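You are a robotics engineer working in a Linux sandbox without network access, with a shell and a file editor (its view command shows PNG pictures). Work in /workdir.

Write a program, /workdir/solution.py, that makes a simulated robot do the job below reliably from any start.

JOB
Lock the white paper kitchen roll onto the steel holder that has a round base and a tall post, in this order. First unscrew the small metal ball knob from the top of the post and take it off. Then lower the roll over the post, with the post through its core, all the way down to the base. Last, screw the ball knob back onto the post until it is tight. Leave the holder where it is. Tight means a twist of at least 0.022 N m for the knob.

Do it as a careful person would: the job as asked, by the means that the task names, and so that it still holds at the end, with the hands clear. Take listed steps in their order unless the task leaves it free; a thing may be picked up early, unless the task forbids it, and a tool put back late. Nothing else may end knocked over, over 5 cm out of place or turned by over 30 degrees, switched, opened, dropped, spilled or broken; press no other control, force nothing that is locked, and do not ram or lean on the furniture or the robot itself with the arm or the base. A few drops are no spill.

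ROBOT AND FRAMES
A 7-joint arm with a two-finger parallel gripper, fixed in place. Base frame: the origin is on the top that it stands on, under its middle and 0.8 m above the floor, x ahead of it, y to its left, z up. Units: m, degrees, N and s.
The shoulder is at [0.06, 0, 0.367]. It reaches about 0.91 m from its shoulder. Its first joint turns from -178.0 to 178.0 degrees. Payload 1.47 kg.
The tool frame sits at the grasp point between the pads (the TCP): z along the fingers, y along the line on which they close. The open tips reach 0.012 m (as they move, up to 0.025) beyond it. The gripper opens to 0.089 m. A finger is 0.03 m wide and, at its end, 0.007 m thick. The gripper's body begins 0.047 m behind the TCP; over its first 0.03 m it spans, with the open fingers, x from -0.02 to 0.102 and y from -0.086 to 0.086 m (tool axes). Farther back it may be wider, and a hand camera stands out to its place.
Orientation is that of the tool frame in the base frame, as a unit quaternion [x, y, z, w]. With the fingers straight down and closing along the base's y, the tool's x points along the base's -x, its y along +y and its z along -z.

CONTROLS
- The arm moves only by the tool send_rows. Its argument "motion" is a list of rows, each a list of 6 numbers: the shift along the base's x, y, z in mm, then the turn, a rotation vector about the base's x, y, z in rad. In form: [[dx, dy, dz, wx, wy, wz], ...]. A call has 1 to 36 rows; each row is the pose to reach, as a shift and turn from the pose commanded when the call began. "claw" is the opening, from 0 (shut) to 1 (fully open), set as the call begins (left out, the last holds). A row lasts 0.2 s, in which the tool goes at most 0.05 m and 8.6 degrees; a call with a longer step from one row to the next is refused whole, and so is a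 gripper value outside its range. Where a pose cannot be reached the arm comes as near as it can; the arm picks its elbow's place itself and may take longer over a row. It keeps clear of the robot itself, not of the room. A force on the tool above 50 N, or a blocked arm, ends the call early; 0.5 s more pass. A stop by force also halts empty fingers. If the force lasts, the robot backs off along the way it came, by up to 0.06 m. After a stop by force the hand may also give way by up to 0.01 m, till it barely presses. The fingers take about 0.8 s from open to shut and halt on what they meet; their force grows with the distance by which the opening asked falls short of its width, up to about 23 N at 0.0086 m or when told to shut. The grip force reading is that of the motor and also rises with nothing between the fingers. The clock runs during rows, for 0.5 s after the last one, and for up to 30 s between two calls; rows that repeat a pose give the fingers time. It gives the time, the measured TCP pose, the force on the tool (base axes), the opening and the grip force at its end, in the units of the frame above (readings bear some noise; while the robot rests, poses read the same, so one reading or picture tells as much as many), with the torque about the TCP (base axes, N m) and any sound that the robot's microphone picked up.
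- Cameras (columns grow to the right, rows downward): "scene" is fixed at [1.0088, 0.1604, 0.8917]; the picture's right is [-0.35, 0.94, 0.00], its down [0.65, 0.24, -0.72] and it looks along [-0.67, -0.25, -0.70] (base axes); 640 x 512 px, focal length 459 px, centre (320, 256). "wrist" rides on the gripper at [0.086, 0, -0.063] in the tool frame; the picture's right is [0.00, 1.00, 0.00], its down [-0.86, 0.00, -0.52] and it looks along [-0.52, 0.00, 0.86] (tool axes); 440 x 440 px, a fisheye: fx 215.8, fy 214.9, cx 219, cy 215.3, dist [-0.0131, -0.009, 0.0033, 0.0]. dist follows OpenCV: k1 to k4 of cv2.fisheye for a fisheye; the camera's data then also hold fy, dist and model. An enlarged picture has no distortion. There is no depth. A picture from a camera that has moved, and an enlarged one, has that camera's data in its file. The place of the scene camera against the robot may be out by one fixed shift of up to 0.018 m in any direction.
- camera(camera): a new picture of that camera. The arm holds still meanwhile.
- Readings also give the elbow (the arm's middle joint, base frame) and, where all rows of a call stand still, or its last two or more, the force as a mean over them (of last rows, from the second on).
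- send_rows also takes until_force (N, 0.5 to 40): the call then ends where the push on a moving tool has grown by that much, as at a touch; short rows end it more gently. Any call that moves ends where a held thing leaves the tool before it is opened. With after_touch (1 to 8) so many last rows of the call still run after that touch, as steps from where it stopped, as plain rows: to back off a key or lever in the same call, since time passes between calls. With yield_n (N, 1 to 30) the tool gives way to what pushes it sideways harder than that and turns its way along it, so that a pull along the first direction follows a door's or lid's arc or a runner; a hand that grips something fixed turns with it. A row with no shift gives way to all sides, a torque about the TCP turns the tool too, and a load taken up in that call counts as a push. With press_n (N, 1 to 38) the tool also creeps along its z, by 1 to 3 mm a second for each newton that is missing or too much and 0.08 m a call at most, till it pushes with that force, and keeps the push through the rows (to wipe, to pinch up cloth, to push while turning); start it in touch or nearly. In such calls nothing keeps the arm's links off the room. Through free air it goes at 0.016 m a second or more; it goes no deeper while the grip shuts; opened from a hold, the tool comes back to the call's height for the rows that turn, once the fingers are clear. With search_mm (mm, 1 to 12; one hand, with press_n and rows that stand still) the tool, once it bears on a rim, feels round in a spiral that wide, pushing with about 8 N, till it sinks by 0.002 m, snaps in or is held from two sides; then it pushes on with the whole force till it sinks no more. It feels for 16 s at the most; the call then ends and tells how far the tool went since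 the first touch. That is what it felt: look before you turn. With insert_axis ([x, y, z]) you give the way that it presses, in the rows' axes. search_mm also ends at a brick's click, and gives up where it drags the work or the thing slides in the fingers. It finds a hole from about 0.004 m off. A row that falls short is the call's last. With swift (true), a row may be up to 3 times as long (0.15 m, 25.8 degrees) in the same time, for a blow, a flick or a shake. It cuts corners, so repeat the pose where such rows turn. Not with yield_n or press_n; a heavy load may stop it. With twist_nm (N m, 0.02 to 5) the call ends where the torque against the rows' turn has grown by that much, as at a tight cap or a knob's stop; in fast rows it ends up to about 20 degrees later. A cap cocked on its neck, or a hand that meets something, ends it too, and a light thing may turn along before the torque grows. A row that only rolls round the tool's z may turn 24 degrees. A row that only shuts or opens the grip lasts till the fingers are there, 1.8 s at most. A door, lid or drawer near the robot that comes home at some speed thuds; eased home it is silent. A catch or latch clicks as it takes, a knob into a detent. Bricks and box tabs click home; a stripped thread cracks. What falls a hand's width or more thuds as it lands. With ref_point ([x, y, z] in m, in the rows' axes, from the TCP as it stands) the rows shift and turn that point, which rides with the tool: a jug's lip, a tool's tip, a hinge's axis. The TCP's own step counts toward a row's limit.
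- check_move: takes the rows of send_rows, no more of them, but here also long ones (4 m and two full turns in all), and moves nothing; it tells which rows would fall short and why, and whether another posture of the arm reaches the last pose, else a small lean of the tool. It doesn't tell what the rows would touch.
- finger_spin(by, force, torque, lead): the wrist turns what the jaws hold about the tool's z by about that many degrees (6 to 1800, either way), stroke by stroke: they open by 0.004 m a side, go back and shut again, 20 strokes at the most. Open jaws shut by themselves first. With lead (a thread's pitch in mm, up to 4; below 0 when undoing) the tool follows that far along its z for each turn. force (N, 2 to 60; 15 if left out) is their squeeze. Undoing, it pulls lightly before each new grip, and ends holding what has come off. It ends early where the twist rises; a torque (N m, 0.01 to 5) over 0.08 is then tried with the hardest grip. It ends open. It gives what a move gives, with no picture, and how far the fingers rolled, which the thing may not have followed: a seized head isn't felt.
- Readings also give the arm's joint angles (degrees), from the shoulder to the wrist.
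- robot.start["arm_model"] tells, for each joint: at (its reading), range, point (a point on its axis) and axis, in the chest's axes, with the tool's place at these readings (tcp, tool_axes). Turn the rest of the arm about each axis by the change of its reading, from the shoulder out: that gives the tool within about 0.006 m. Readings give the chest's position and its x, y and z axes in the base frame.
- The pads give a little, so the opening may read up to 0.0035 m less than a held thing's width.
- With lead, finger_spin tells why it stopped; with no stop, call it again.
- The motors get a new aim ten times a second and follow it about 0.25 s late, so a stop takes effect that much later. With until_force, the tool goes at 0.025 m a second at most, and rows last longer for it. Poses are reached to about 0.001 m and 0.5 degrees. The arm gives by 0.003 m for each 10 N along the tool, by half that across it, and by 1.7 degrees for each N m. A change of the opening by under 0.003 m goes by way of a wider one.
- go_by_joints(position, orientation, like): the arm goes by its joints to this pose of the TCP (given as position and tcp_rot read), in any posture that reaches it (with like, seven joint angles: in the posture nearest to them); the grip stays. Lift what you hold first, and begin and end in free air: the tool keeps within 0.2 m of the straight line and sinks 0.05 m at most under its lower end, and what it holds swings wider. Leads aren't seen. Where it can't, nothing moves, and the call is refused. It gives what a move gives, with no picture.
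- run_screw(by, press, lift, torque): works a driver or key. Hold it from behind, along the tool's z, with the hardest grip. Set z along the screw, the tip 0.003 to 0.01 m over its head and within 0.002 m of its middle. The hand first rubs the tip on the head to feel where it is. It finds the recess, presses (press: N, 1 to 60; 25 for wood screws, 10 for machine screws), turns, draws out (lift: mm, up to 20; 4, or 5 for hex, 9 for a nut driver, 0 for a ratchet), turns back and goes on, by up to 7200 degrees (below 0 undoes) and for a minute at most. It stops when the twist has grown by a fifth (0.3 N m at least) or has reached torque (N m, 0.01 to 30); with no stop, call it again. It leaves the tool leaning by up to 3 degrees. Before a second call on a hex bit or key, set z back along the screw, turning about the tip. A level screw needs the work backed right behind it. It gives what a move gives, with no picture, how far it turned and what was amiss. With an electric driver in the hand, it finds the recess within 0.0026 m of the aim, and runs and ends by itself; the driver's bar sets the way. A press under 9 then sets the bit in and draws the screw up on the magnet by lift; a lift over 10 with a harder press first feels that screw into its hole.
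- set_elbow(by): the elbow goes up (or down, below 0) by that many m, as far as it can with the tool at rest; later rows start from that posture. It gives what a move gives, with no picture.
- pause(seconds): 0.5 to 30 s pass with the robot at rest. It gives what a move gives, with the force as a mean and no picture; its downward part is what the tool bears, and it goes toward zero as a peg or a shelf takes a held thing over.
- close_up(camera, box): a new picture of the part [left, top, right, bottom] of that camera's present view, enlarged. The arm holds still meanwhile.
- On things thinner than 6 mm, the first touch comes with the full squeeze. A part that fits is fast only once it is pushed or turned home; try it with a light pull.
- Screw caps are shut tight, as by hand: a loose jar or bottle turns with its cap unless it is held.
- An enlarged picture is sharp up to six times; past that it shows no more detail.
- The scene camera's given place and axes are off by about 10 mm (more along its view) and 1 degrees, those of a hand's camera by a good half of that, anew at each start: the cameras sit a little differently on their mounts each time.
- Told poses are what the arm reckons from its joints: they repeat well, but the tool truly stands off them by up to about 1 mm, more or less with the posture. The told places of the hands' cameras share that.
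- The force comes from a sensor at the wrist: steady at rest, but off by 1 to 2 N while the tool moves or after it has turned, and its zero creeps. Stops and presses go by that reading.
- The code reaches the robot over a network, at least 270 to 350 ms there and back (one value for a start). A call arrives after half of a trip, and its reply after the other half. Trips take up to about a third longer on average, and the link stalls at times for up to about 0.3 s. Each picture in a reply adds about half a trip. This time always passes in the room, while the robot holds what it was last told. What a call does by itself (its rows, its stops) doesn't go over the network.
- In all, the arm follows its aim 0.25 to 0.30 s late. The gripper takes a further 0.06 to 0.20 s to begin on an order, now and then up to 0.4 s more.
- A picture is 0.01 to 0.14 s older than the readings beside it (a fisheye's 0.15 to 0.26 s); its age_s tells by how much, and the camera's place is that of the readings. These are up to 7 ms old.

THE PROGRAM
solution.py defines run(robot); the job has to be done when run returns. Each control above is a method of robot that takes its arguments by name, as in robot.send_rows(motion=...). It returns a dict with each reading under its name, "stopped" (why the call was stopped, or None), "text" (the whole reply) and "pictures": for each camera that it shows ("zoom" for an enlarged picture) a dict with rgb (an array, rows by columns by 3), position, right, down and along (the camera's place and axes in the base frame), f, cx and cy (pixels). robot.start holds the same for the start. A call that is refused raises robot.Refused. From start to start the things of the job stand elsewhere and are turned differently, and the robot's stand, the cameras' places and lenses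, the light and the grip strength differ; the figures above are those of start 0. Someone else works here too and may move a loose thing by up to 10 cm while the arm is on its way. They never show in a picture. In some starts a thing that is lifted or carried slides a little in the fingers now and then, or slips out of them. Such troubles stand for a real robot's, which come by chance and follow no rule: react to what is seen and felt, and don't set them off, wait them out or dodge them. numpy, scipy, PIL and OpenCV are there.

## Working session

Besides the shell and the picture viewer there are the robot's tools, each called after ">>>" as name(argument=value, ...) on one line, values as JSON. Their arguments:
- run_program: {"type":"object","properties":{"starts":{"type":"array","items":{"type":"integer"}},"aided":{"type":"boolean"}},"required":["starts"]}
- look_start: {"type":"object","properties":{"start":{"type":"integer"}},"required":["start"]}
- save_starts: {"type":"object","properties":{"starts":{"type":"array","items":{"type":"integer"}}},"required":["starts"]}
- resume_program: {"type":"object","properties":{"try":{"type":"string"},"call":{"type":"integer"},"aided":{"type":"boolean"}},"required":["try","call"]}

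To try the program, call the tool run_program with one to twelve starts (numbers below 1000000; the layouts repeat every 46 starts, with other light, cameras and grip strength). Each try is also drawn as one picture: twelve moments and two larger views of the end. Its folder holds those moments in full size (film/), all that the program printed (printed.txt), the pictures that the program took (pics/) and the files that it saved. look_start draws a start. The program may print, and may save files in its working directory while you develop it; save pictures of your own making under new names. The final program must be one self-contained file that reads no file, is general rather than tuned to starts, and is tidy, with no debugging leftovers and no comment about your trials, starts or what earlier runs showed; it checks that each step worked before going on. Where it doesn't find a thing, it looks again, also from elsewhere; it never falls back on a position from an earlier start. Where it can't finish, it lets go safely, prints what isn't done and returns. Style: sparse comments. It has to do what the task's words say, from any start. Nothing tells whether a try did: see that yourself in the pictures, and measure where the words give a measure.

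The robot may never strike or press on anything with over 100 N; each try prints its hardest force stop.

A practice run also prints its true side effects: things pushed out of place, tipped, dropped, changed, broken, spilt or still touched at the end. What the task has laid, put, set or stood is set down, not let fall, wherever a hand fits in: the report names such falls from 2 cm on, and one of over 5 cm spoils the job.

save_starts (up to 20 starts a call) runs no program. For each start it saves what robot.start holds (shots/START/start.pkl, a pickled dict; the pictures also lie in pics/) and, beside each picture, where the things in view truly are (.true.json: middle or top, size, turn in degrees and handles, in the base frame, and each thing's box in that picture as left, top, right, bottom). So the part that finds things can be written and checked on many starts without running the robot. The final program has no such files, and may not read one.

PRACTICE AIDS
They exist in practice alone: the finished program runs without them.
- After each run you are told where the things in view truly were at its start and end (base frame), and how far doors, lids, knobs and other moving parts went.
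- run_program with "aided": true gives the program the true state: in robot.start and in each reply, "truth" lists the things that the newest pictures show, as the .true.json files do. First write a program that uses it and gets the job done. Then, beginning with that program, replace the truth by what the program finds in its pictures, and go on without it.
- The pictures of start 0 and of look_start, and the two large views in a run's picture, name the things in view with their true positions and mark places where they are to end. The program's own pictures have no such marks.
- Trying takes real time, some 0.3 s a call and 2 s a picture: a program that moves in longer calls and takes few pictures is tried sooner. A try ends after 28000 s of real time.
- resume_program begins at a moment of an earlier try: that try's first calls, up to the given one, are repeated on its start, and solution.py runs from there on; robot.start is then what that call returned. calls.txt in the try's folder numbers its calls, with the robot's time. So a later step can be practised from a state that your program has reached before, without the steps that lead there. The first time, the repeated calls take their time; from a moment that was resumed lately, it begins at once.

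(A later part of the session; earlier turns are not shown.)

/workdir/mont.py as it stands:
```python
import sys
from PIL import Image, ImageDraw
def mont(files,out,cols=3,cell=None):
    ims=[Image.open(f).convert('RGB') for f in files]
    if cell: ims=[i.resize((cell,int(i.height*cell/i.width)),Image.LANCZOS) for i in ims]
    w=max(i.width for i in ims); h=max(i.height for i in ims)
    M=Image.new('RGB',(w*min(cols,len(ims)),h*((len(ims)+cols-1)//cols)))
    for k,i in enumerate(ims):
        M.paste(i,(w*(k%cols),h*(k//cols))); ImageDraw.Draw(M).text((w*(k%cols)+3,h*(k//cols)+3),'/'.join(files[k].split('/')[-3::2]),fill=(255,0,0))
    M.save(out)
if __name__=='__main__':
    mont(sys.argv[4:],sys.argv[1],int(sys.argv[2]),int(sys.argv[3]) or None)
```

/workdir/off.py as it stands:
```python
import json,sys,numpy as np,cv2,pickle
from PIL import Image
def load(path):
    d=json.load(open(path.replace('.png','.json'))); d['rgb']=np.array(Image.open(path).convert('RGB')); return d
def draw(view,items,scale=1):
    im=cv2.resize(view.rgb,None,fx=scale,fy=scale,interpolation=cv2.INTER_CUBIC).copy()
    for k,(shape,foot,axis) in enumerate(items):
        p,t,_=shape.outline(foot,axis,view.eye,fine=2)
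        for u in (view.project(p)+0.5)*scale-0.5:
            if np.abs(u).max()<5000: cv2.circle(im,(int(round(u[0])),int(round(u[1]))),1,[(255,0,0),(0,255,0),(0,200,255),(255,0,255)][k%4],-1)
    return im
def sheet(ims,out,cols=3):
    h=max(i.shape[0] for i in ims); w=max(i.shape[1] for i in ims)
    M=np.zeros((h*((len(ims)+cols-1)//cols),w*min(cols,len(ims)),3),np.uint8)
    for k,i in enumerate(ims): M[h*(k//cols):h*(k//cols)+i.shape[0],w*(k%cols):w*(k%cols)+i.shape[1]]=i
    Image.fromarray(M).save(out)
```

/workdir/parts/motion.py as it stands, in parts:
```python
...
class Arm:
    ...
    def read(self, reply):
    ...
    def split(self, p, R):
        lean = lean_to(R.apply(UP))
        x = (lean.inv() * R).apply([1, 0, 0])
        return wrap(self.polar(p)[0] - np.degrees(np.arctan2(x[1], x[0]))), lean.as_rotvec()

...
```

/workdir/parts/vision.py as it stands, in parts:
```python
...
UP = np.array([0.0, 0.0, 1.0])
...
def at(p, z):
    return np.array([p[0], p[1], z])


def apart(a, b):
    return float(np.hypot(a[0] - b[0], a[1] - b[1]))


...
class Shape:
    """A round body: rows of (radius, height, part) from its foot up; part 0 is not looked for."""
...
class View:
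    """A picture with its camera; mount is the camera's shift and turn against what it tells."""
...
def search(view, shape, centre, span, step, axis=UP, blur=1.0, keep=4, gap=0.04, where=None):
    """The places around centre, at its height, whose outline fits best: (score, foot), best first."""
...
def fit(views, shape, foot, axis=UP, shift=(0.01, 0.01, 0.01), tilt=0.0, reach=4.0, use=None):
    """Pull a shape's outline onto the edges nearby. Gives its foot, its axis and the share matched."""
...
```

View /workdir/pics/m1.png

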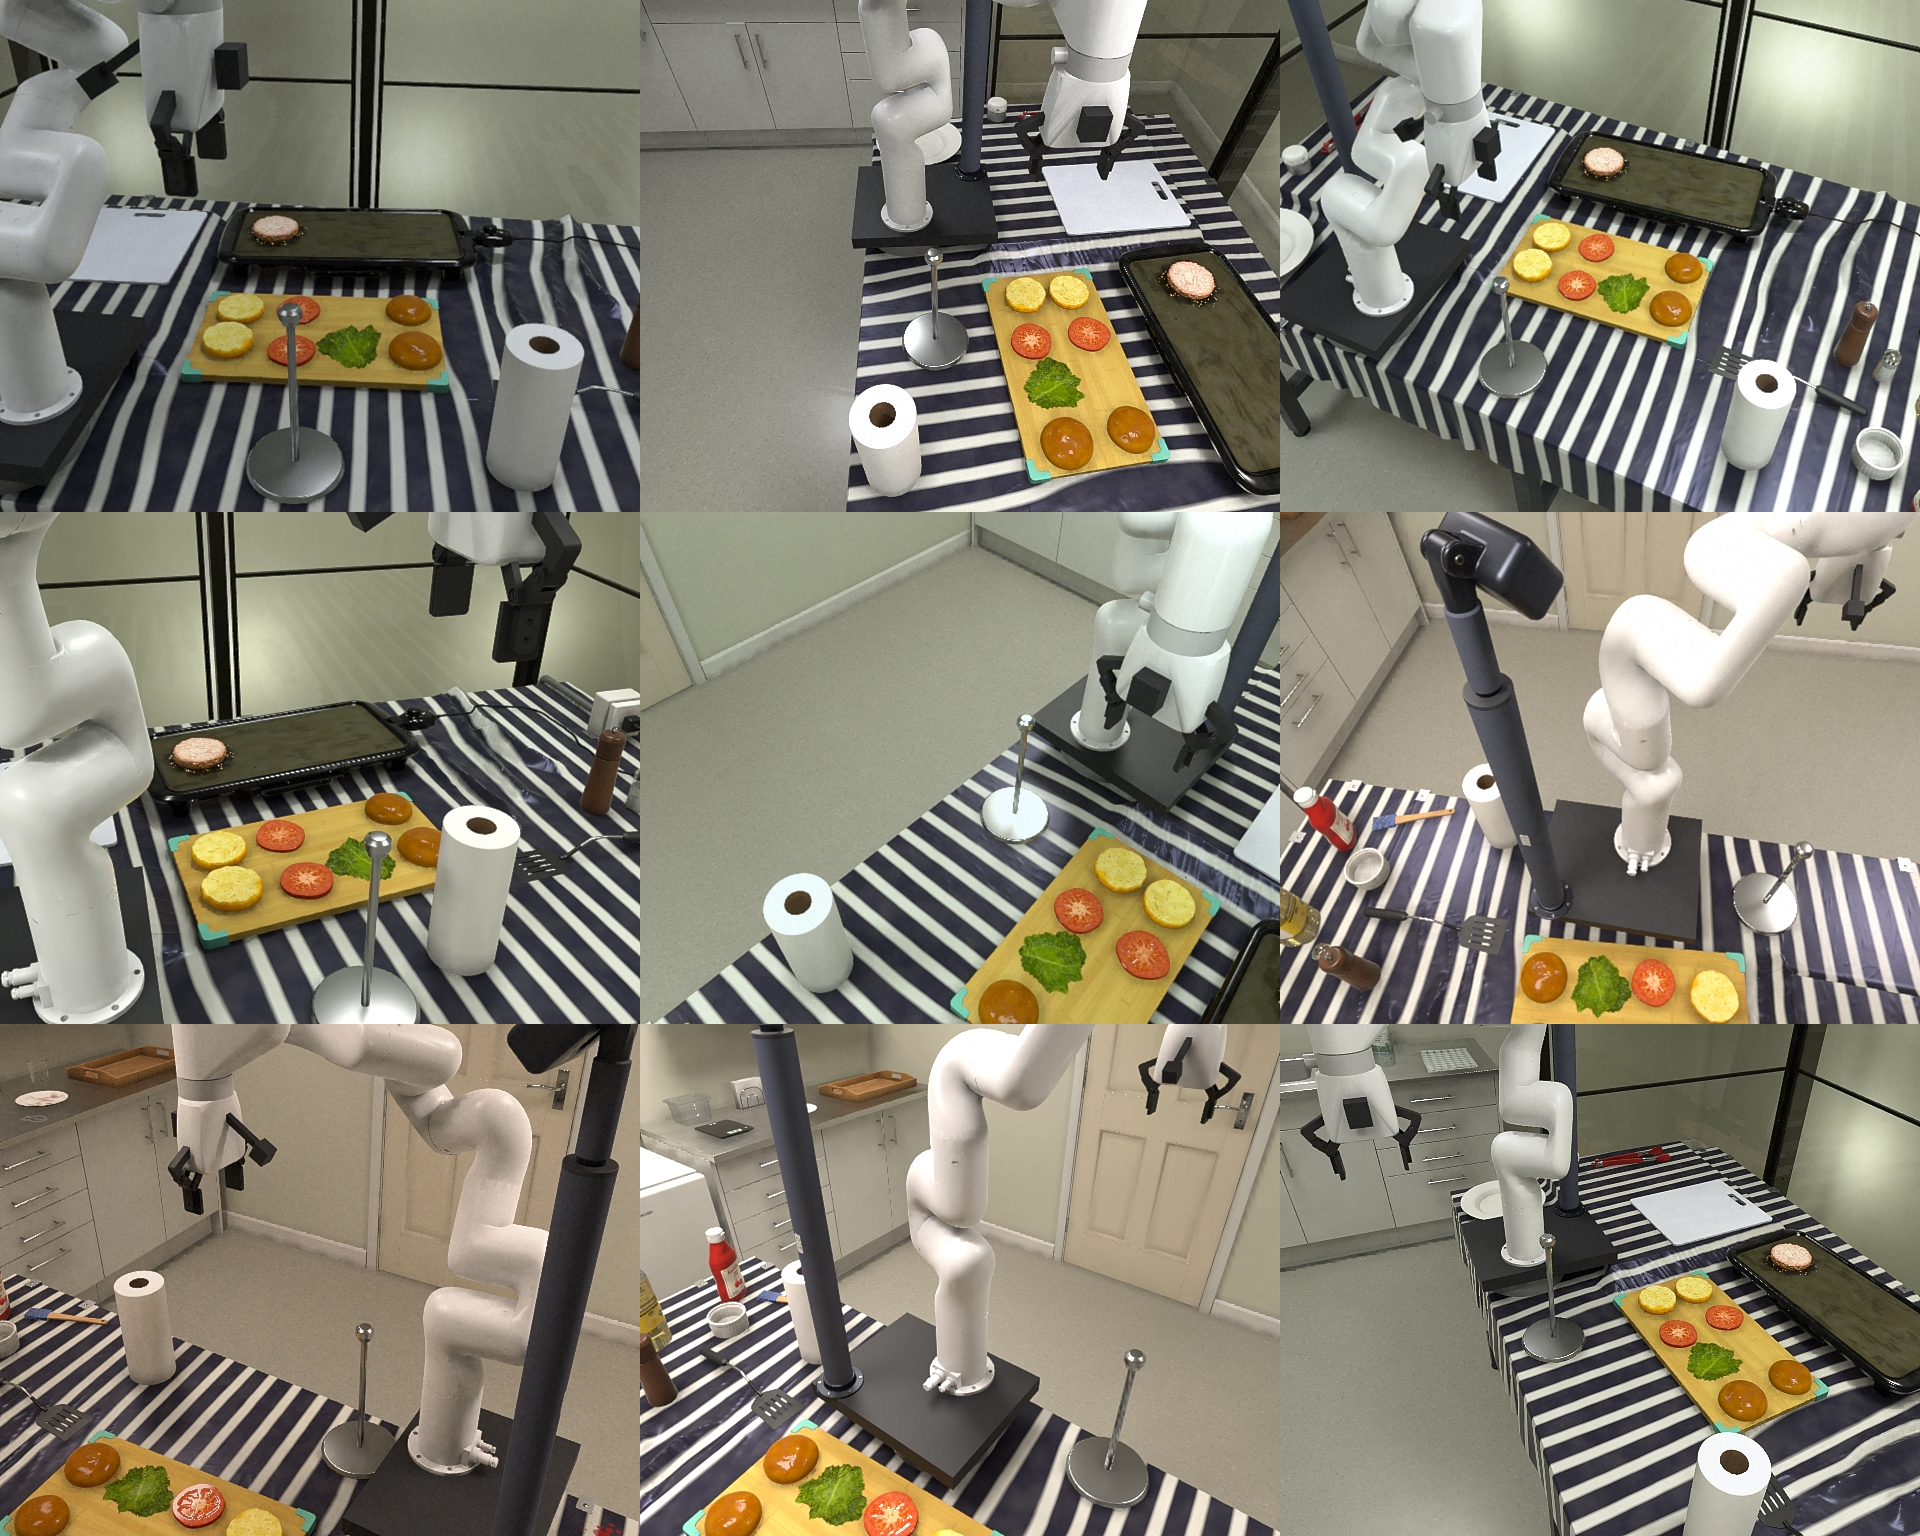

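```bash
cd /workdir; cat t1.py | head -60; python3 - <<'E'
import pickle
s=pickle.load(open('shots/0/start.pkl','rb'))
print(s.keys()); print(s['arm_model']); print({k:(v if k!='rgb' else v.shape) for k,v in s['pictures']['wrist'].items()})
print(s['text'][:1500])
E
```

```text
import sys; sys.path.insert(0,'parts')
from vision import *
from off import *
from scipy.optimize import minimize
def knob(p): return Shape([(p[0],0,1),(p[0],p[1],1),(p[2],p[3],1),(p[2],p[4],1),(p[5],p[6],1)])
files=[('runs/003_start8/pics/001_zoom.png',[0.445,0.049,0.263]),('runs/003_start8/pics/007_zoom.png',[0.445,0.049,0.263]),('runs/003_start8/pics/010_zoom.png',[0.445,0.049,0.263]),('runs/005_start8/pics/036_zoom.png',[0.533,-0.062,0]),('runs/003_start8/pics/015_zoom.png',[0.445,0.049,0.266]),('runs/004_start8/pics/024_zoom.png',[0.445,0.049,0.306])]
p=np.array([0.0113,0.004,0.0157,0.010,0.018,0.0098,0.025])
V=[View(load(f),np.zeros(6)) for f,_ in files]
S=knob(p); F=[]
for v,(f,g) in zip(V,files):
    c=search(v,S,np.array(g),0.03,0.0006,blur=4,gap=0.004)
    r=fit([v],S,c[0][1],reach=12); F.append(r[0]); print(f,c[0][0],r[0],r[2],v.faint)
for it in range(6):
    obs=[]
    for v,f in zip(V,F):
        P,T,_=knob(p).outline(f,UP,v.eye,fine=4); k=v.sees(P); P,T=P[k],T[k]; n=v.normals(P,T); uv=v.project(P)
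        g,s=v.edges(uv,n,[8,6,4,3,3,2][it]); obs.append((uv+g[:,None]*n)[s>0.3])
    from scipy.spatial import cKDTree
    def res(x):
        out=[]
        for i,v in enumerate(V):
            P,T,_=knob(x[:7]/1000).outline(x[7+3*i:10+3*i]/1000,UP,v.eye,fine=30); uv=v.project(P); n=v.normals(P,T)
            _,j=cKDTree(uv).query(obs[i]); out.append(np.abs(np.sum((obs[i]-uv[j])*n[j],1)))
        return np.r_[np.concatenate(out),(x[2]-15.6)*30]
    x=least_squares(res,np.r_[p,np.ravel(F)]*1000,loss='cauchy',f_scale=0.7,diff_step=1e-4,max_nfev=15).x/1000
    p=x[:7]; F=list(x[7:].reshape(-1,3)); print(np.round(p*1000,2))
for v,f in zip(V,F): print(fit([v],knob(p),f))
sheet([draw(v,[(knob(p),f,UP)]) for v,f in zip(V,F)],'pics/a.png')
dict_keys(['stopped', 'text', 't', 'position', 'tcp_rot', 'contact_force', 'ft_torque', 'opening', 'gripper_force', 'joint angles', 'elbow', 'chest position', 'chest axes', 'pictures', 'arm_model'])
{'at': [-61.59, -24.25, 5.27, 106.23, 2.18, 97.92, 123.51], 'range': [[-175.0, 175.0], [-116.0, 118.0], [-175.0, 175.0], [-3.0, 181.0], [-175.0, 175.0], [-95.0, 178.0], [-175.0, 175.0]], 'point': [[0.06, 0.0, 0.0], [0.06, 0.0, 0.0], [0.0027, 0.1058, 0.2672], [0.0297, 0.0662, 0.2887], [0.2136, -0.2061, 0.4126], [0.2136, -0.2061, 0.4126], [0.2555, -0.2694, 0.3156]], 'axis': [[0.0, 0.0, 1.0], [0.8796, 0.4758, 0.0], [-0.1954, 0.3612, 0.9118], [0.836, 0.5474, -0.0377], [0.5469, -0.8258, 0.1378], [0.8337, 0.5522, 0.0], [0.0, 0.0, -1.0]], 'slides': [False, False, False, False, False, False, False], 'tcp': [0.2555, -0.2694, 0.1658], 'tool_axes': [[-1.0, -0.0001, 0.0], [-0.0001, 1.0, 0.0], [0.0, 0.0, -1.0]]}
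{'position': array([ 0.1691, -0.2697,  0.5967]), 'right': array([ 1.1e-03,  1.0e+00, -9.0e-04]), 'down': array([ 8.552e-01, -5.000e-04,  5.182e-01]), 'along': array([ 0.5182, -0.0013, -0.8552]), 'f': 215.8, 'cx': 219.0, 'cy': 215.3, 'fy': 214.9, 'dist': array([-0.0131, -0.009 ,  0.0033,  0.    ]), 'model': 'fisheye', 'age_s': 0.231, 'rgb': (440, 440, 3)}
t: 0.0
position: [0.2556, -0.2694, 0.5326]
tcp_rot: [0.0, 1.0, 0.0, 0.0]
contact_force: [0.0, 0.0, 0.0]
ft_torque: [0.0, 0.0, 0.0]
opening: 0.0888
gripper_force: 0.1
joint angles: [-61.6, -24.2, 5.3, 106.2, 2.2, 97.9, 123.5]
elbow: [0.0299, 0.0661, 0.6561]
chest position: [0.0001, -0.0001, 0.3671]
chest axes: [[1.0, 0.0, 0.0], [0.0, 1.0, 0.0], [0.0, 0.0, 1.0]]
```

```bash
cd /workdir; python3 mont.py pics/a.png 4 440 runs/011_start0/pics/{003_wrist,005_wrist,007_zoom,008_zoom,011_wrist,012_zoom,013_zoom,022_wrist,024_wrist,025_zoom,032_wrist,033_zoom}.png
```

```text
(no output)
```

View /workdir/pics/a.png

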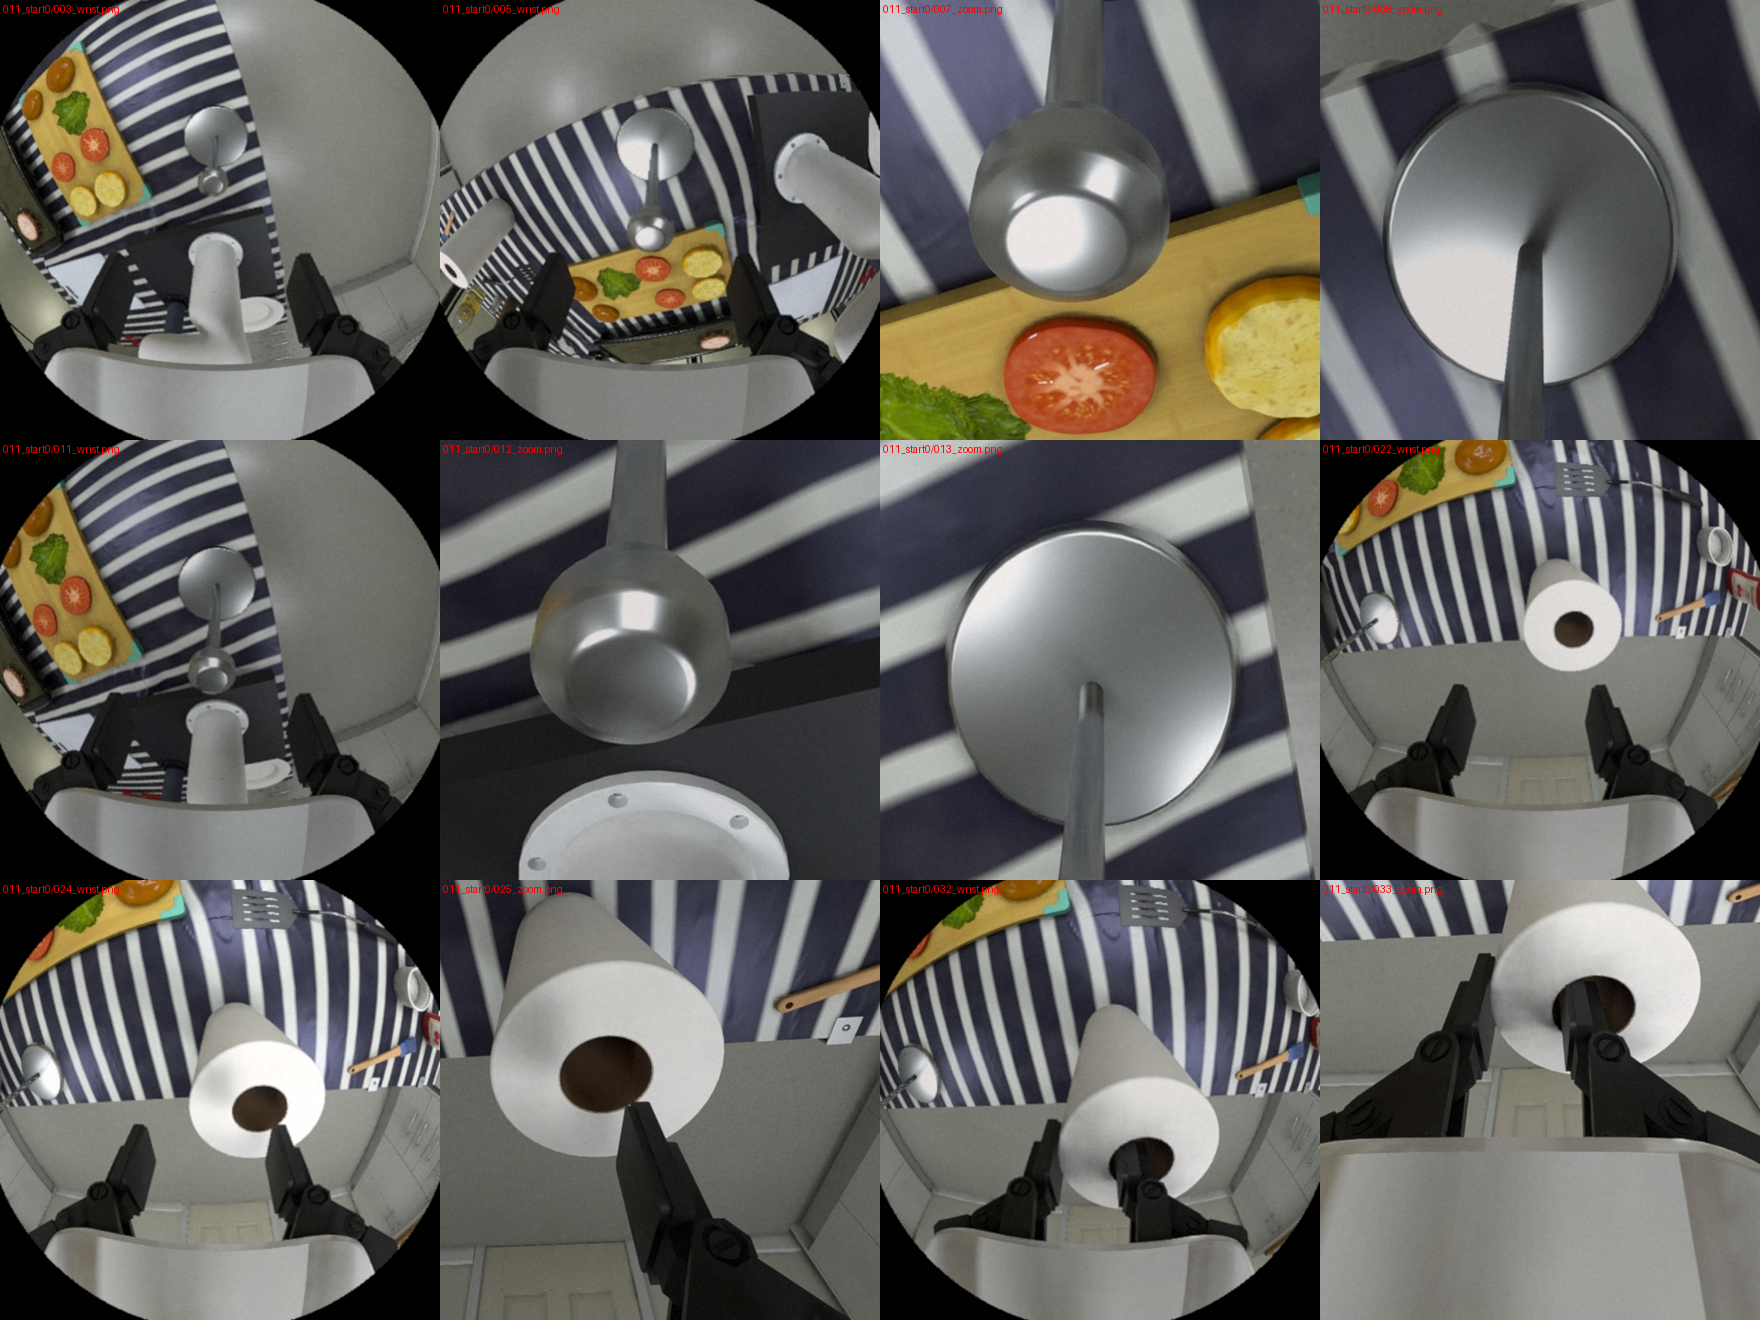

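```bash
cd /workdir; cat > parts/things.py <<'E'
BALL = [(0.0113, 0.0), (0.0115, 0.004), (0.0160, 0.010), (0.0160, 0.018), (0.0102, 0.025)]
KNOB = Shape([(r, z, 1) for r, z in BALL])
HOLDER = Shape([(0.074, 0.0, 1), (0.074, 0.011, 1), (0.006, 0.014, 2), (0.006, 0.262, 0)]
               + [(r, z + 0.263, 3) for r, z in BALL], grain=32)
ROLL = Shape([(0.0495, 0.0, 1), (0.0495, 0.225, 2)], marks=[(0.020, 0.225, 3)], grain=32)
E
cat > t2.py <<'E'
import sys,time,glob,os
exec(open('parts/vision.py').read()+open('parts/things.py').read())
from off import *
ids=sorted(int(p.split('/')[1]) for p in glob.glob('shots/*/start.pkl'))
for i in ids:
    s=pickle.load(open(f'shots/{i}/start.pkl','rb'))
    th={t['name']:np.array(t['centre']) for c in ('wrist','scene') for t in json.load(open(f'shots/{i}/pics/000_{c}.true.json'))['things']}
    v=View(s['pictures']['scene'],np.zeros(6))
    line=f'{i:2d}'
    for name,S,step in (('kitchen roll stand',HOLDER,0.004),('kitchen roll',ROLL,0.005)):
        t=time.time()
        c=search(v,S,np.array([0.06,0,0.]),0.92,step,blur=1.2,where=lambda p:p[0]>-0.35)
        line+=f' | {time.time()-t:.1f}s '+' '.join(f'{sc:.2f}({1000*apart(f,th[name]):.0f})' for sc,f in c[:3])
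    print(line)
E
python3 t2.py
```

```text
 0 | 1.7s 0.42(24) 0.18(388) 0.17(334) | 0.7s 0.67(15) 0.36(362) 0.31(410)
 1 | 1.7s 0.52(16) 0.23(403) 0.21(393) | 0.6s 0.73(15) 0.36(336) 0.28(271)
 2 | 1.4s 0.54(17) 0.21(808) 0.21(251) | 0.5s 0.78(9) 0.28(918) 0.27(412)
 3 | 1.3s 0.45(16) 0.28(1028) 0.23(264) | 0.5s 0.61(16) 0.31(418) 0.29(248)
 4 | 1.4s 0.55(3) 0.26(317) 0.23(272) | 0.6s 0.76(8) 0.34(107) 0.33(468)
 5 | 1.6s 0.59(43) 0.21(506) 0.20(530) | 0.7s 0.70(18) 0.32(395) 0.31(934)
 6 | 1.5s 0.45(17) 0.24(463) 0.21(646) | 0.6s 0.45(10) 0.40(265) 0.33(270)
 7 | 1.0s 0.57(4) 0.23(563) 0.22(538) | 0.4s 0.67(6) 0.41(529) 0.36(640)
 8 | 1.2s 0.57(14) 0.22(190) 0.21(957) | 0.5s 0.74(20) 0.26(24) 0.23(188)
 9 | 1.2s 0.52(23) 0.24(351) 0.24(106) | 0.4s 0.79(27) 0.35(177) 0.30(429)
10 | 1.5s 0.39(26) 0.19(920) 0.18(911) | 0.6s 0.68(24) 0.28(963) 0.26(405)
11 | 1.5s 0.48(38) 0.30(628) 0.28(373) | 0.6s 0.74(36) 0.39(226) 0.34(102)
12 | 1.1s 0.40(12) 0.23(280) 0.21(244) | 0.5s 0.70(16) 0.35(362) 0.31(365)
13 | 1.5s 0.48(27) 0.26(364) 0.23(486) | 0.6s 0.77(26) 0.35(563) 0.32(479)
14 | 1.7s 0.45(49) 0.28(973) 0.27(383) | 0.8s 0.46(32) 0.33(408) 0.28(443)
15 | 1.5s 0.43(19) 0.17(682) 0.16(475) | 0.5s 0.67(25) 0.30(907) 0.28(848)
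16 | 1.4s 0.64(24) 0.27(206) 0.25(632) | 0.6s 0.29(326) 0.25(486) 0.24(313)
17 | 1.6s 0.47(22) 0.22(813) 0.21(376) | 0.7s 0.64(13) 0.28(1013) 0.27(953)
18 | 1.9s 0.41(26) 0.21(1100) 0.20(1016) | 0.7s 0.66(19) 0.34(1578) 0.32(1528)
19 | 1.1s 0.59(19) 0.20(996) 0.18(443) | 0.5s 0.73(16) 0.27(302) 0.25(120)
21 | 0.9s 0.51(9) 0.21(89) 0.21(204) | 0.4s 0.57(23) 0.31(155) 0.28(202)
22 | 1.2s 0.59(6) 0.26(424) 0.23(81) | 0.5s 0.60(3) 0.34(274) 0.34(261)
23 | 1.2s 0.58(8) 0.27(662) 0.26(79) | 0.5s 0.75(18) 0.37(311) 0.30(191)
24 | 1.1s 0.68(28) 0.24(79) 0.22(114) | 0.4s 0.81(33) 0.27(508) 0.26(694)
25 | 1.7s 0.48(3) 0.26(294) 0.24(405) | 0.6s 0.72(5) 0.37(1100) 0.35(77)
26 | 0.6s 0.51(12) 0.23(524) 0.20(44) | 0.3s 0.86(18) 0.24(345) 0.22(29)
27 | 1.3s 0.57(4) 0.24(428) 0.22(339) | 0.5s 0.78(5) 0.30(396) 0.28(482)
28 | 1.3s 0.54(31) 0.29(238) 0.27(226) | 0.5s 0.72(21) 0.28(633) 0.27(342)
29 | 1.3s 0.56(4) 0.29(225) 0.28(272) | 0.6s 0.72(5) 0.28(639) 0.25(269)
30 | 1.5s 0.61(17) 0.30(427) 0.29(413) | 0.6s 0.78(17) 0.29(245) 0.29(633)
31 | 0.8s 0.46(16) 0.18(411) 0.17(271) | 0.4s 0.78(22) 0.28(334) 0.21(446)
32 | 1.1s 0.61(3) 0.28(204) 0.27(139) | 0.5s 0.81(6) 0.27(181) 0.27(150)
33 | 1.2s 0.54(22) 0.27(486) 0.25(447) | 0.5s 0.60(20) 0.31(254) 0.29(450)
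34 | 1.0s 0.52(18) 0.29(760) 0.24(655) | 0.4s 0.82(16) 0.30(299) 0.29(687)
35 | 0.9s 0.44(22) 0.22(41) 0.21(679) | 0.4s 0.76(15) 0.25(634) 0.22(55)
```

```bash
cd /workdir; cat >> off.py <<'E'
import glob,re,ast
def run11(s):
    """pictures of run 011 by tag, with truth"""
    d=f'runs/011_start{s}'; files=sorted(glob.glob(d+'/pics/*.png'))[2:]
    lines=[l for l in open(d+'/printed.txt') if ' t None ' in l]
    groups=[]
    for f in files:
        if 'zoom' in f: groups[-1].append(f)
        else: groups.append([f])
    out=[]
    for l,g in zip(lines,groups):
        tag=l.split(' t None')[0]; p=np.array([float(x) for x in re.search(r'\[([^\]]*)\]',l).group(1).split()])
        tr={a.strip():(np.array(b),c) for a,b,c in ast.literal_eval(l[l.rindex('[('):])} if '[(' in l else {}
        out.append((tag,p,tr,g))
    return out
S11=[0,4,5,6,11,14,15,16,17,26,31,34]
E
cat > t3.py <<'E'
import sys,time,glob,os
exec(open('parts/vision.py').read()+open('parts/things.py').read())
from off import *
BASE=Shape([(0.074,0,1),(0.074,0.011,1),(0.006,0.014,0),(0.006,0.262,0)])
ims=[];keep={}
for s in S11:
    try: G=run11(s)
    except Exception as e: print(s,e); continue
    for tag,p,tr,g in G:
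        if tag not in('cal','high') or 'stand' not in tr: continue
        H=at(tr['stand'][0],0); m=np.zeros(6)
        v=View(load(g[0]),m)
        t=time.time()
        c=sorted([x for dz in (-0.012,-0.006,0,0.006,0.012) for x in search(v,HOLDER,at(H,dz),0.04,0.0015,blur=1.0,keep=2,gap=0.01)],key=lambda x:-x[0])
        line=f'{s} {tag} {time.time()-t:.1f}s {c[0][0]:.2f} {np.round((c[0][1]-H)*1000)}'
        f,a,sh=fit([v],HOLDER,c[0][1],tilt=1.0); line+=f' fit {np.round((f-H)*1000,1)} {np.round(a,3)} {sh:.2f}'
        if tag=='cal':
            z=View(load(g[1]),m); k,_,sh=fit([z],KNOB,f+0.263*a,reach=12); line+=f' knob {np.round((k-at(H,0.263))*1000,1)} {sh:.2f}'
            zb=View(load(g[2]),m); b,_,sh=fit([zb],BASE,f,reach=10); line+=f' base {np.round((b-H)*1000,1)} {sh:.2f}'
            keep.setdefault(s,[]).append((g,k,b,H))
            if len(keep[s])==1: ims+=[draw(z,[(KNOB,k,UP)]),draw(zb,[(BASE,b,UP)])]
        print(line)
pickle.dump(keep,open('keep.pkl','wb'))
sheet([cv2.resize(i,(400,400)) for i in ims],'pics/a.png',cols=6)
E
python3 t3.py
```

```text
0 high 0.3s 0.45 [ -2.   5. -12.] fit [ -3.2   5.6 -14.2] [0.002 0.002 1.   ] 0.54
0 cal 0.3s 0.52 [  8.   7. -12.] fit [  8.2   3.6 -11.7] [0.    0.004 1.   ] 0.51 knob [ 5.  -2.5 -2.5] 0.63 base [  9.1   3.1 -22.3] 0.68
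0 cal 0.3s 0.50 [ 1.  5. -6.] fit [ 3.7  4.2 -0.9] [-0.001  0.001  1.   ] 0.56 knob [ 2.6  4.5 -1.9] 0.58 base [  0.    5.4 -14.9] 0.57
0 cal 0.3s 0.58 [-7.  1. -6.] fit [-8.4 -3.2 -3.9] [0.01  0.018 1.   ] 0.72 knob [-5.1  2.2 -2.3] 0.65 base [ -7.9  -4.8 -24.4] 0.69
4 high 0.3s 0.60 [ 8.  7. -6.] fit [8.3 6.8 0.2] [ 0.007 -0.004  1.   ] 0.70
4 cal 0.3s 0.57 [  5. -10.   0.] fit [ 7.6 -9.8  1.9] [-0.01  -0.001  1.   ] 0.68 knob [ 4.7 -9.9  2.6] 0.64 base [  7.7  -9.1 -16. ] 0.65
4 cal 0.3s 0.58 [10.  5.  0.] fit [7.8 7.7 1.5] [ 0.009 -0.01   1.   ] 0.71 knob [9.5 4.9 0.4] 0.50 base [  7.2   7.4 -14. ] 0.58
4 cal 0.3s 0.62 [-7. 10.  0.] fit [-9.   8.7  0.6] [0.014 0.004 1.   ] 0.73 knob [-4.8 10.4  2.5] 0.65 base [ -9.7   9.7 -13. ] 0.67
5 high 0.3s 0.67 [ -7.   5. -12.] fit [-4.3  1.9 -9.9] [-0.008  0.013  1.   ] 0.66
5 cal 0.4s 0.63 [4. 2. 0.] fit [3.5 0.6 1.1] [0.001 0.    1.   ] 0.65 knob [ 3.6 -0.5  3. ] 0.46 base [ 2.8 -0.3 -3.3] 0.73
5 cal 0.4s 0.64 [-4.  4.  0.] fit [-3.3  3.   6.3] [ 0.016 -0.001  1.   ] 0.63 knob [1.4 2.8 6.5] 0.57 base [ -4.6   1.6 -10.2] 0.51
5 cal 0.4s 0.68 [-4. -4.  0.] fit [-4.1 -4.1  4.7] [0.003 0.015 1.   ] 0.73 knob [-2.9  0.6  6.2] 0.61 base [ -3.9  -4.9 -16.2] 0.76
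6 high 0.3s 0.56 [-10.   4. -12.] fit [-11.2   6.3 -11.7] [ 0.01  -0.006  1.   ] 0.60
6 cal 0.3s 0.54 [  5.   8. -12.] fit [ 5.6  9.1 -8.7] [-0.007 -0.01   1.   ] 0.60 knob [ 2.4  5.7 -6.5] 0.57 base [  7.8   9.9 -26. ] 0.63
6 cal 0.3s 0.54 [-7.  1. -6.] fit [-7.2 -1.8 -6.6] [0.004 0.011 1.   ] 0.63 knob [-6.4  1.2 -5.6] 0.58 base [ -9.2   3.2 -22. ] 0.53
6 cal 0.3s 0.56 [ -8. -10. -12.] fit [ -7.  -10.5  -9.8] [0.01 0.01 1.  ] 0.75 knob [-3.3 -7.5 -7.2] 0.64 base [ -9.  -11.2 -26. ] 0.50
11 high 0.3s 0.60 [ -5.   1. -12.] fit [-3.2  0.5 -6.4] [0.005 0.004 1.   ] 0.70
11 cal 0.3s 0.63 [ 2.  4. -6.] fit [ 2.8  2.9 -0.8] [-0.003 -0.011  1.   ] 0.68 knob [ 1.7 -0.9  0.6] 0.51 base [  3.5   3.8 -18.7] 0.66
11 cal 0.3s 0.59 [-4.  1. -6.] fit [-3.6  0.6 -3.6] [0.008 0.003 1.   ] 0.60 knob [-0.4  1.1 -1.8] 0.46 base [ -4.7   0.8 -22.3] 0.72
11 cal 0.3s 0.55 [-2. -1.  0.] fit [-1.  -0.6 -0.8] [-0.002  0.     1.   ] 0.64 knob [-1.4 -1.5 -2.3] 0.57 base [ -0.4  -1.  -11.8] 0.65
14 high 0.3s 0.55 [ 11.   1. -12.] fit [ 11.   -1.8 -14.6] [-0.007  0.011  1.   ] 0.68
14 cal 0.3s 0.57 [  5.  -8. -12.] fit [  6.3 -10.9  -8.1] [-0.013  0.014  1.   ] 0.68 knob [ 1.4 -6.6 -5.8] 0.67 base [  6.7 -11.3 -25.8] 0.69
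14 cal 0.3s 0.57 [  8.   4. -12.] fit [10.5  1.4 -9.7] [-0.01   0.003  1.   ] 0.62 knob [ 7.8  1.5 -9.1] 0.44 base [ 11.6   1.8 -23. ] 0.59
14 cal 0.3s 0.62 [ -4.   8. -12.] fit [ 0.8 10.2 -5.8] [-0.001 -0.012  1.   ] 0.68 knob [ 0.3  6.9 -5.6] 0.62 base [ -0.   10.  -14.9] 0.53
15 high 0.3s 0.54 [-13.  -4. -12.] fit [-11.1  -3.9 -12.3] [-0.003 -0.001  1.   ] 0.64
15 cal 0.4s 0.62 [-4. 10. -6.] fit [-3.6  8.6 -3.9] [ 0.003 -0.001  1.   ] 0.59 knob [-2.8  5.3  0. ] 0.49 base [ -4.   10.  -12.6] 0.47
15 cal 0.3s 0.58 [-10.  -2.  -6.] fit [-10.1  -3.1  -3.1] [0.008 0.001 1.   ] 0.62 knob [-6.8 -3.  -1.2] 0.48 base [-11.5  -4.3 -17.2] 0.56
15 cal 0.3s 0.61 [  2. -14. -12.] fit [  2.4 -14.1  -4.2] [0.002 0.019 1.   ] 0.78 knob [ 3.1 -7.5 -2.2] 0.56 base [  1.8 -15.6 -19.4] 0.59
16 high 0.3s 0.67 [ -1.   2. -12.] fit [ -2.1   3.9 -19.2] [ 0.003 -0.001  1.   ] 0.80
16 cal 0.3s 0.62 [ 1.  1. -6.] fit [ 4.7  2.8 -5.2] [-0.014 -0.009  1.   ] 0.69 knob [ 0.7  0.4 -4.1] 0.71 base [  5.7   2.2 -13.7] 0.47
16 cal 0.3s 0.69 [ -1.   5. -12.] fit [-2.2  4.4 -3.5] [ 0.009 -0.015  1.   ] 0.71 knob [ 0.3  0.4 -3.5] 0.63 base [ -1.5   4.4 -18.1] 0.47
16 cal 0.3s 0.63 [-1. -1. -6.] fit [ 0.2 -1.9 -2.6] [0.004 0.008 1.   ] 0.66 knob [ 1.3  0.4 -2.3] 0.58 base [ -0.5  -2.7 -15.8] 0.81
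17 high 0.3s 0.52 [ -4.  -1. -12.] fit [ -1.1  -1.4 -11.2] [-0.01 -0.    1.  ] 0.62
17 cal 0.3s 0.61 [-2. -2.  0.] fit [-0.7 -3.9  6.9] [-0.004 -0.009  1.   ] 0.59 knob [-2.1 -7.2  8.2] 0.46 base [-0.7 -4.  -1.6] 0.65
17 cal 0.3s 0.56 [ 2. -2.  0.] fit [ 4.1 -0.6  8.9] [ 0.014 -0.006  1.   ] 0.59 knob [ 7.6 -2.3  8.8] 0.46 base [ 3.2 -0.9 -6.6] 0.67
17 cal 0.3s 0.51 [1. 4. 0.] fit [0.6 7.  6.9] [ 0.005 -0.001  1.   ] 0.67 knob [2.2 6.8 8.3] 0.57 base [ 0.5  3.1 -2.3] 0.70
26 high 0.3s 0.46 [ 8. -8.  0.] fit [ 5.9 -7.4  3.6] [ 0.003 -0.005  1.   ] 0.52
26 cal 0.3s 0.44 [  8. -10.   0.] fit [ 6.1 -7.2  2.4] [0.001 0.001 1.   ] 0.55 knob [-0.4 -7.4  9.9] 0.63 base [ 13.1  -8.5 -20.3] 0.71
26 cal 0.3s 0.44 [  8. -10.   0.] fit [ 6.5 -7.3  1.7] [0.    0.001 1.   ] 0.54 knob [-0.6 -7.4 10.1] 0.60 base [ 13.2  -8.5 -20.1] 0.71
26 cal 0.3s 0.44 [  8. -10.   0.] fit [ 6.5 -7.4  1.8] [-0.     0.002  1.   ] 0.54 knob [-0.3 -7.3  9.8] 0.62 base [ 13.1  -8.5 -19.9] 0.69
31 high 0.3s 0.58 [ -8.   2. -12.] fit [ -9.7   1.8 -15.1] [0.003 0.002 1.   ] 0.64
31 cal 0.3s 0.62 [ 2.  8. -6.] fit [ 2.9  9.9 -1.8] [-0.004 -0.012  1.   ] 0.62 knob [ 1.8  4.9 -0.4] 0.56 base [  2.8  11.  -22.6] 0.72
31 cal 0.3s 0.52 [-8.  2. -6.] fit [-9.8  2.2 -3.7] [ 0.011 -0.003  1.   ] 0.60 knob [-5.6  1.3 -2.4] 0.50 base [-10.8   2.  -24.3] 0.71
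31 cal 0.3s 0.63 [-1. -8. -6.] fit [ 1.4 -9.6 -2.1] [-0.009  0.013  1.   ] 0.73 knob [-1.2 -5.2 -0.6] 0.56 base [ -0.4 -10.2 -19.5] 0.51
34 high 0.3s 0.53 [ -5.  -1. -12.] fit [ -5.3  -0.5 -19.2] [ 0.    -0.003  1.   ] 0.73
34 cal 0.3s 0.48 [ 1.  5. -6.] fit [-3.8  5.4 -6.6] [ 0.017 -0.001  1.   ] 0.67 knob [ 1.8  5.2 -3.8] 0.55 base [ -4.3   4.9 -25.9] 0.78
34 cal 0.3s 0.58 [ -5.  -2. -12.] fit [ -5.3  -0.8 -13.1] [-0.002 -0.     1.   ] 0.58 knob [-5.2  1.7 -7.8] 0.32 base [ -5.6  -4.7 -30.3] 0.85
34 cal 0.3s 0.56 [  2.  -4. -12.] fit [ 1.3 -5.4 -5.8] [-0.01   0.003  1.   ] 0.61 knob [-3.1 -5.  -2.9] 0.61 base [  3.9  -3.9 -26.3] 0.62
```

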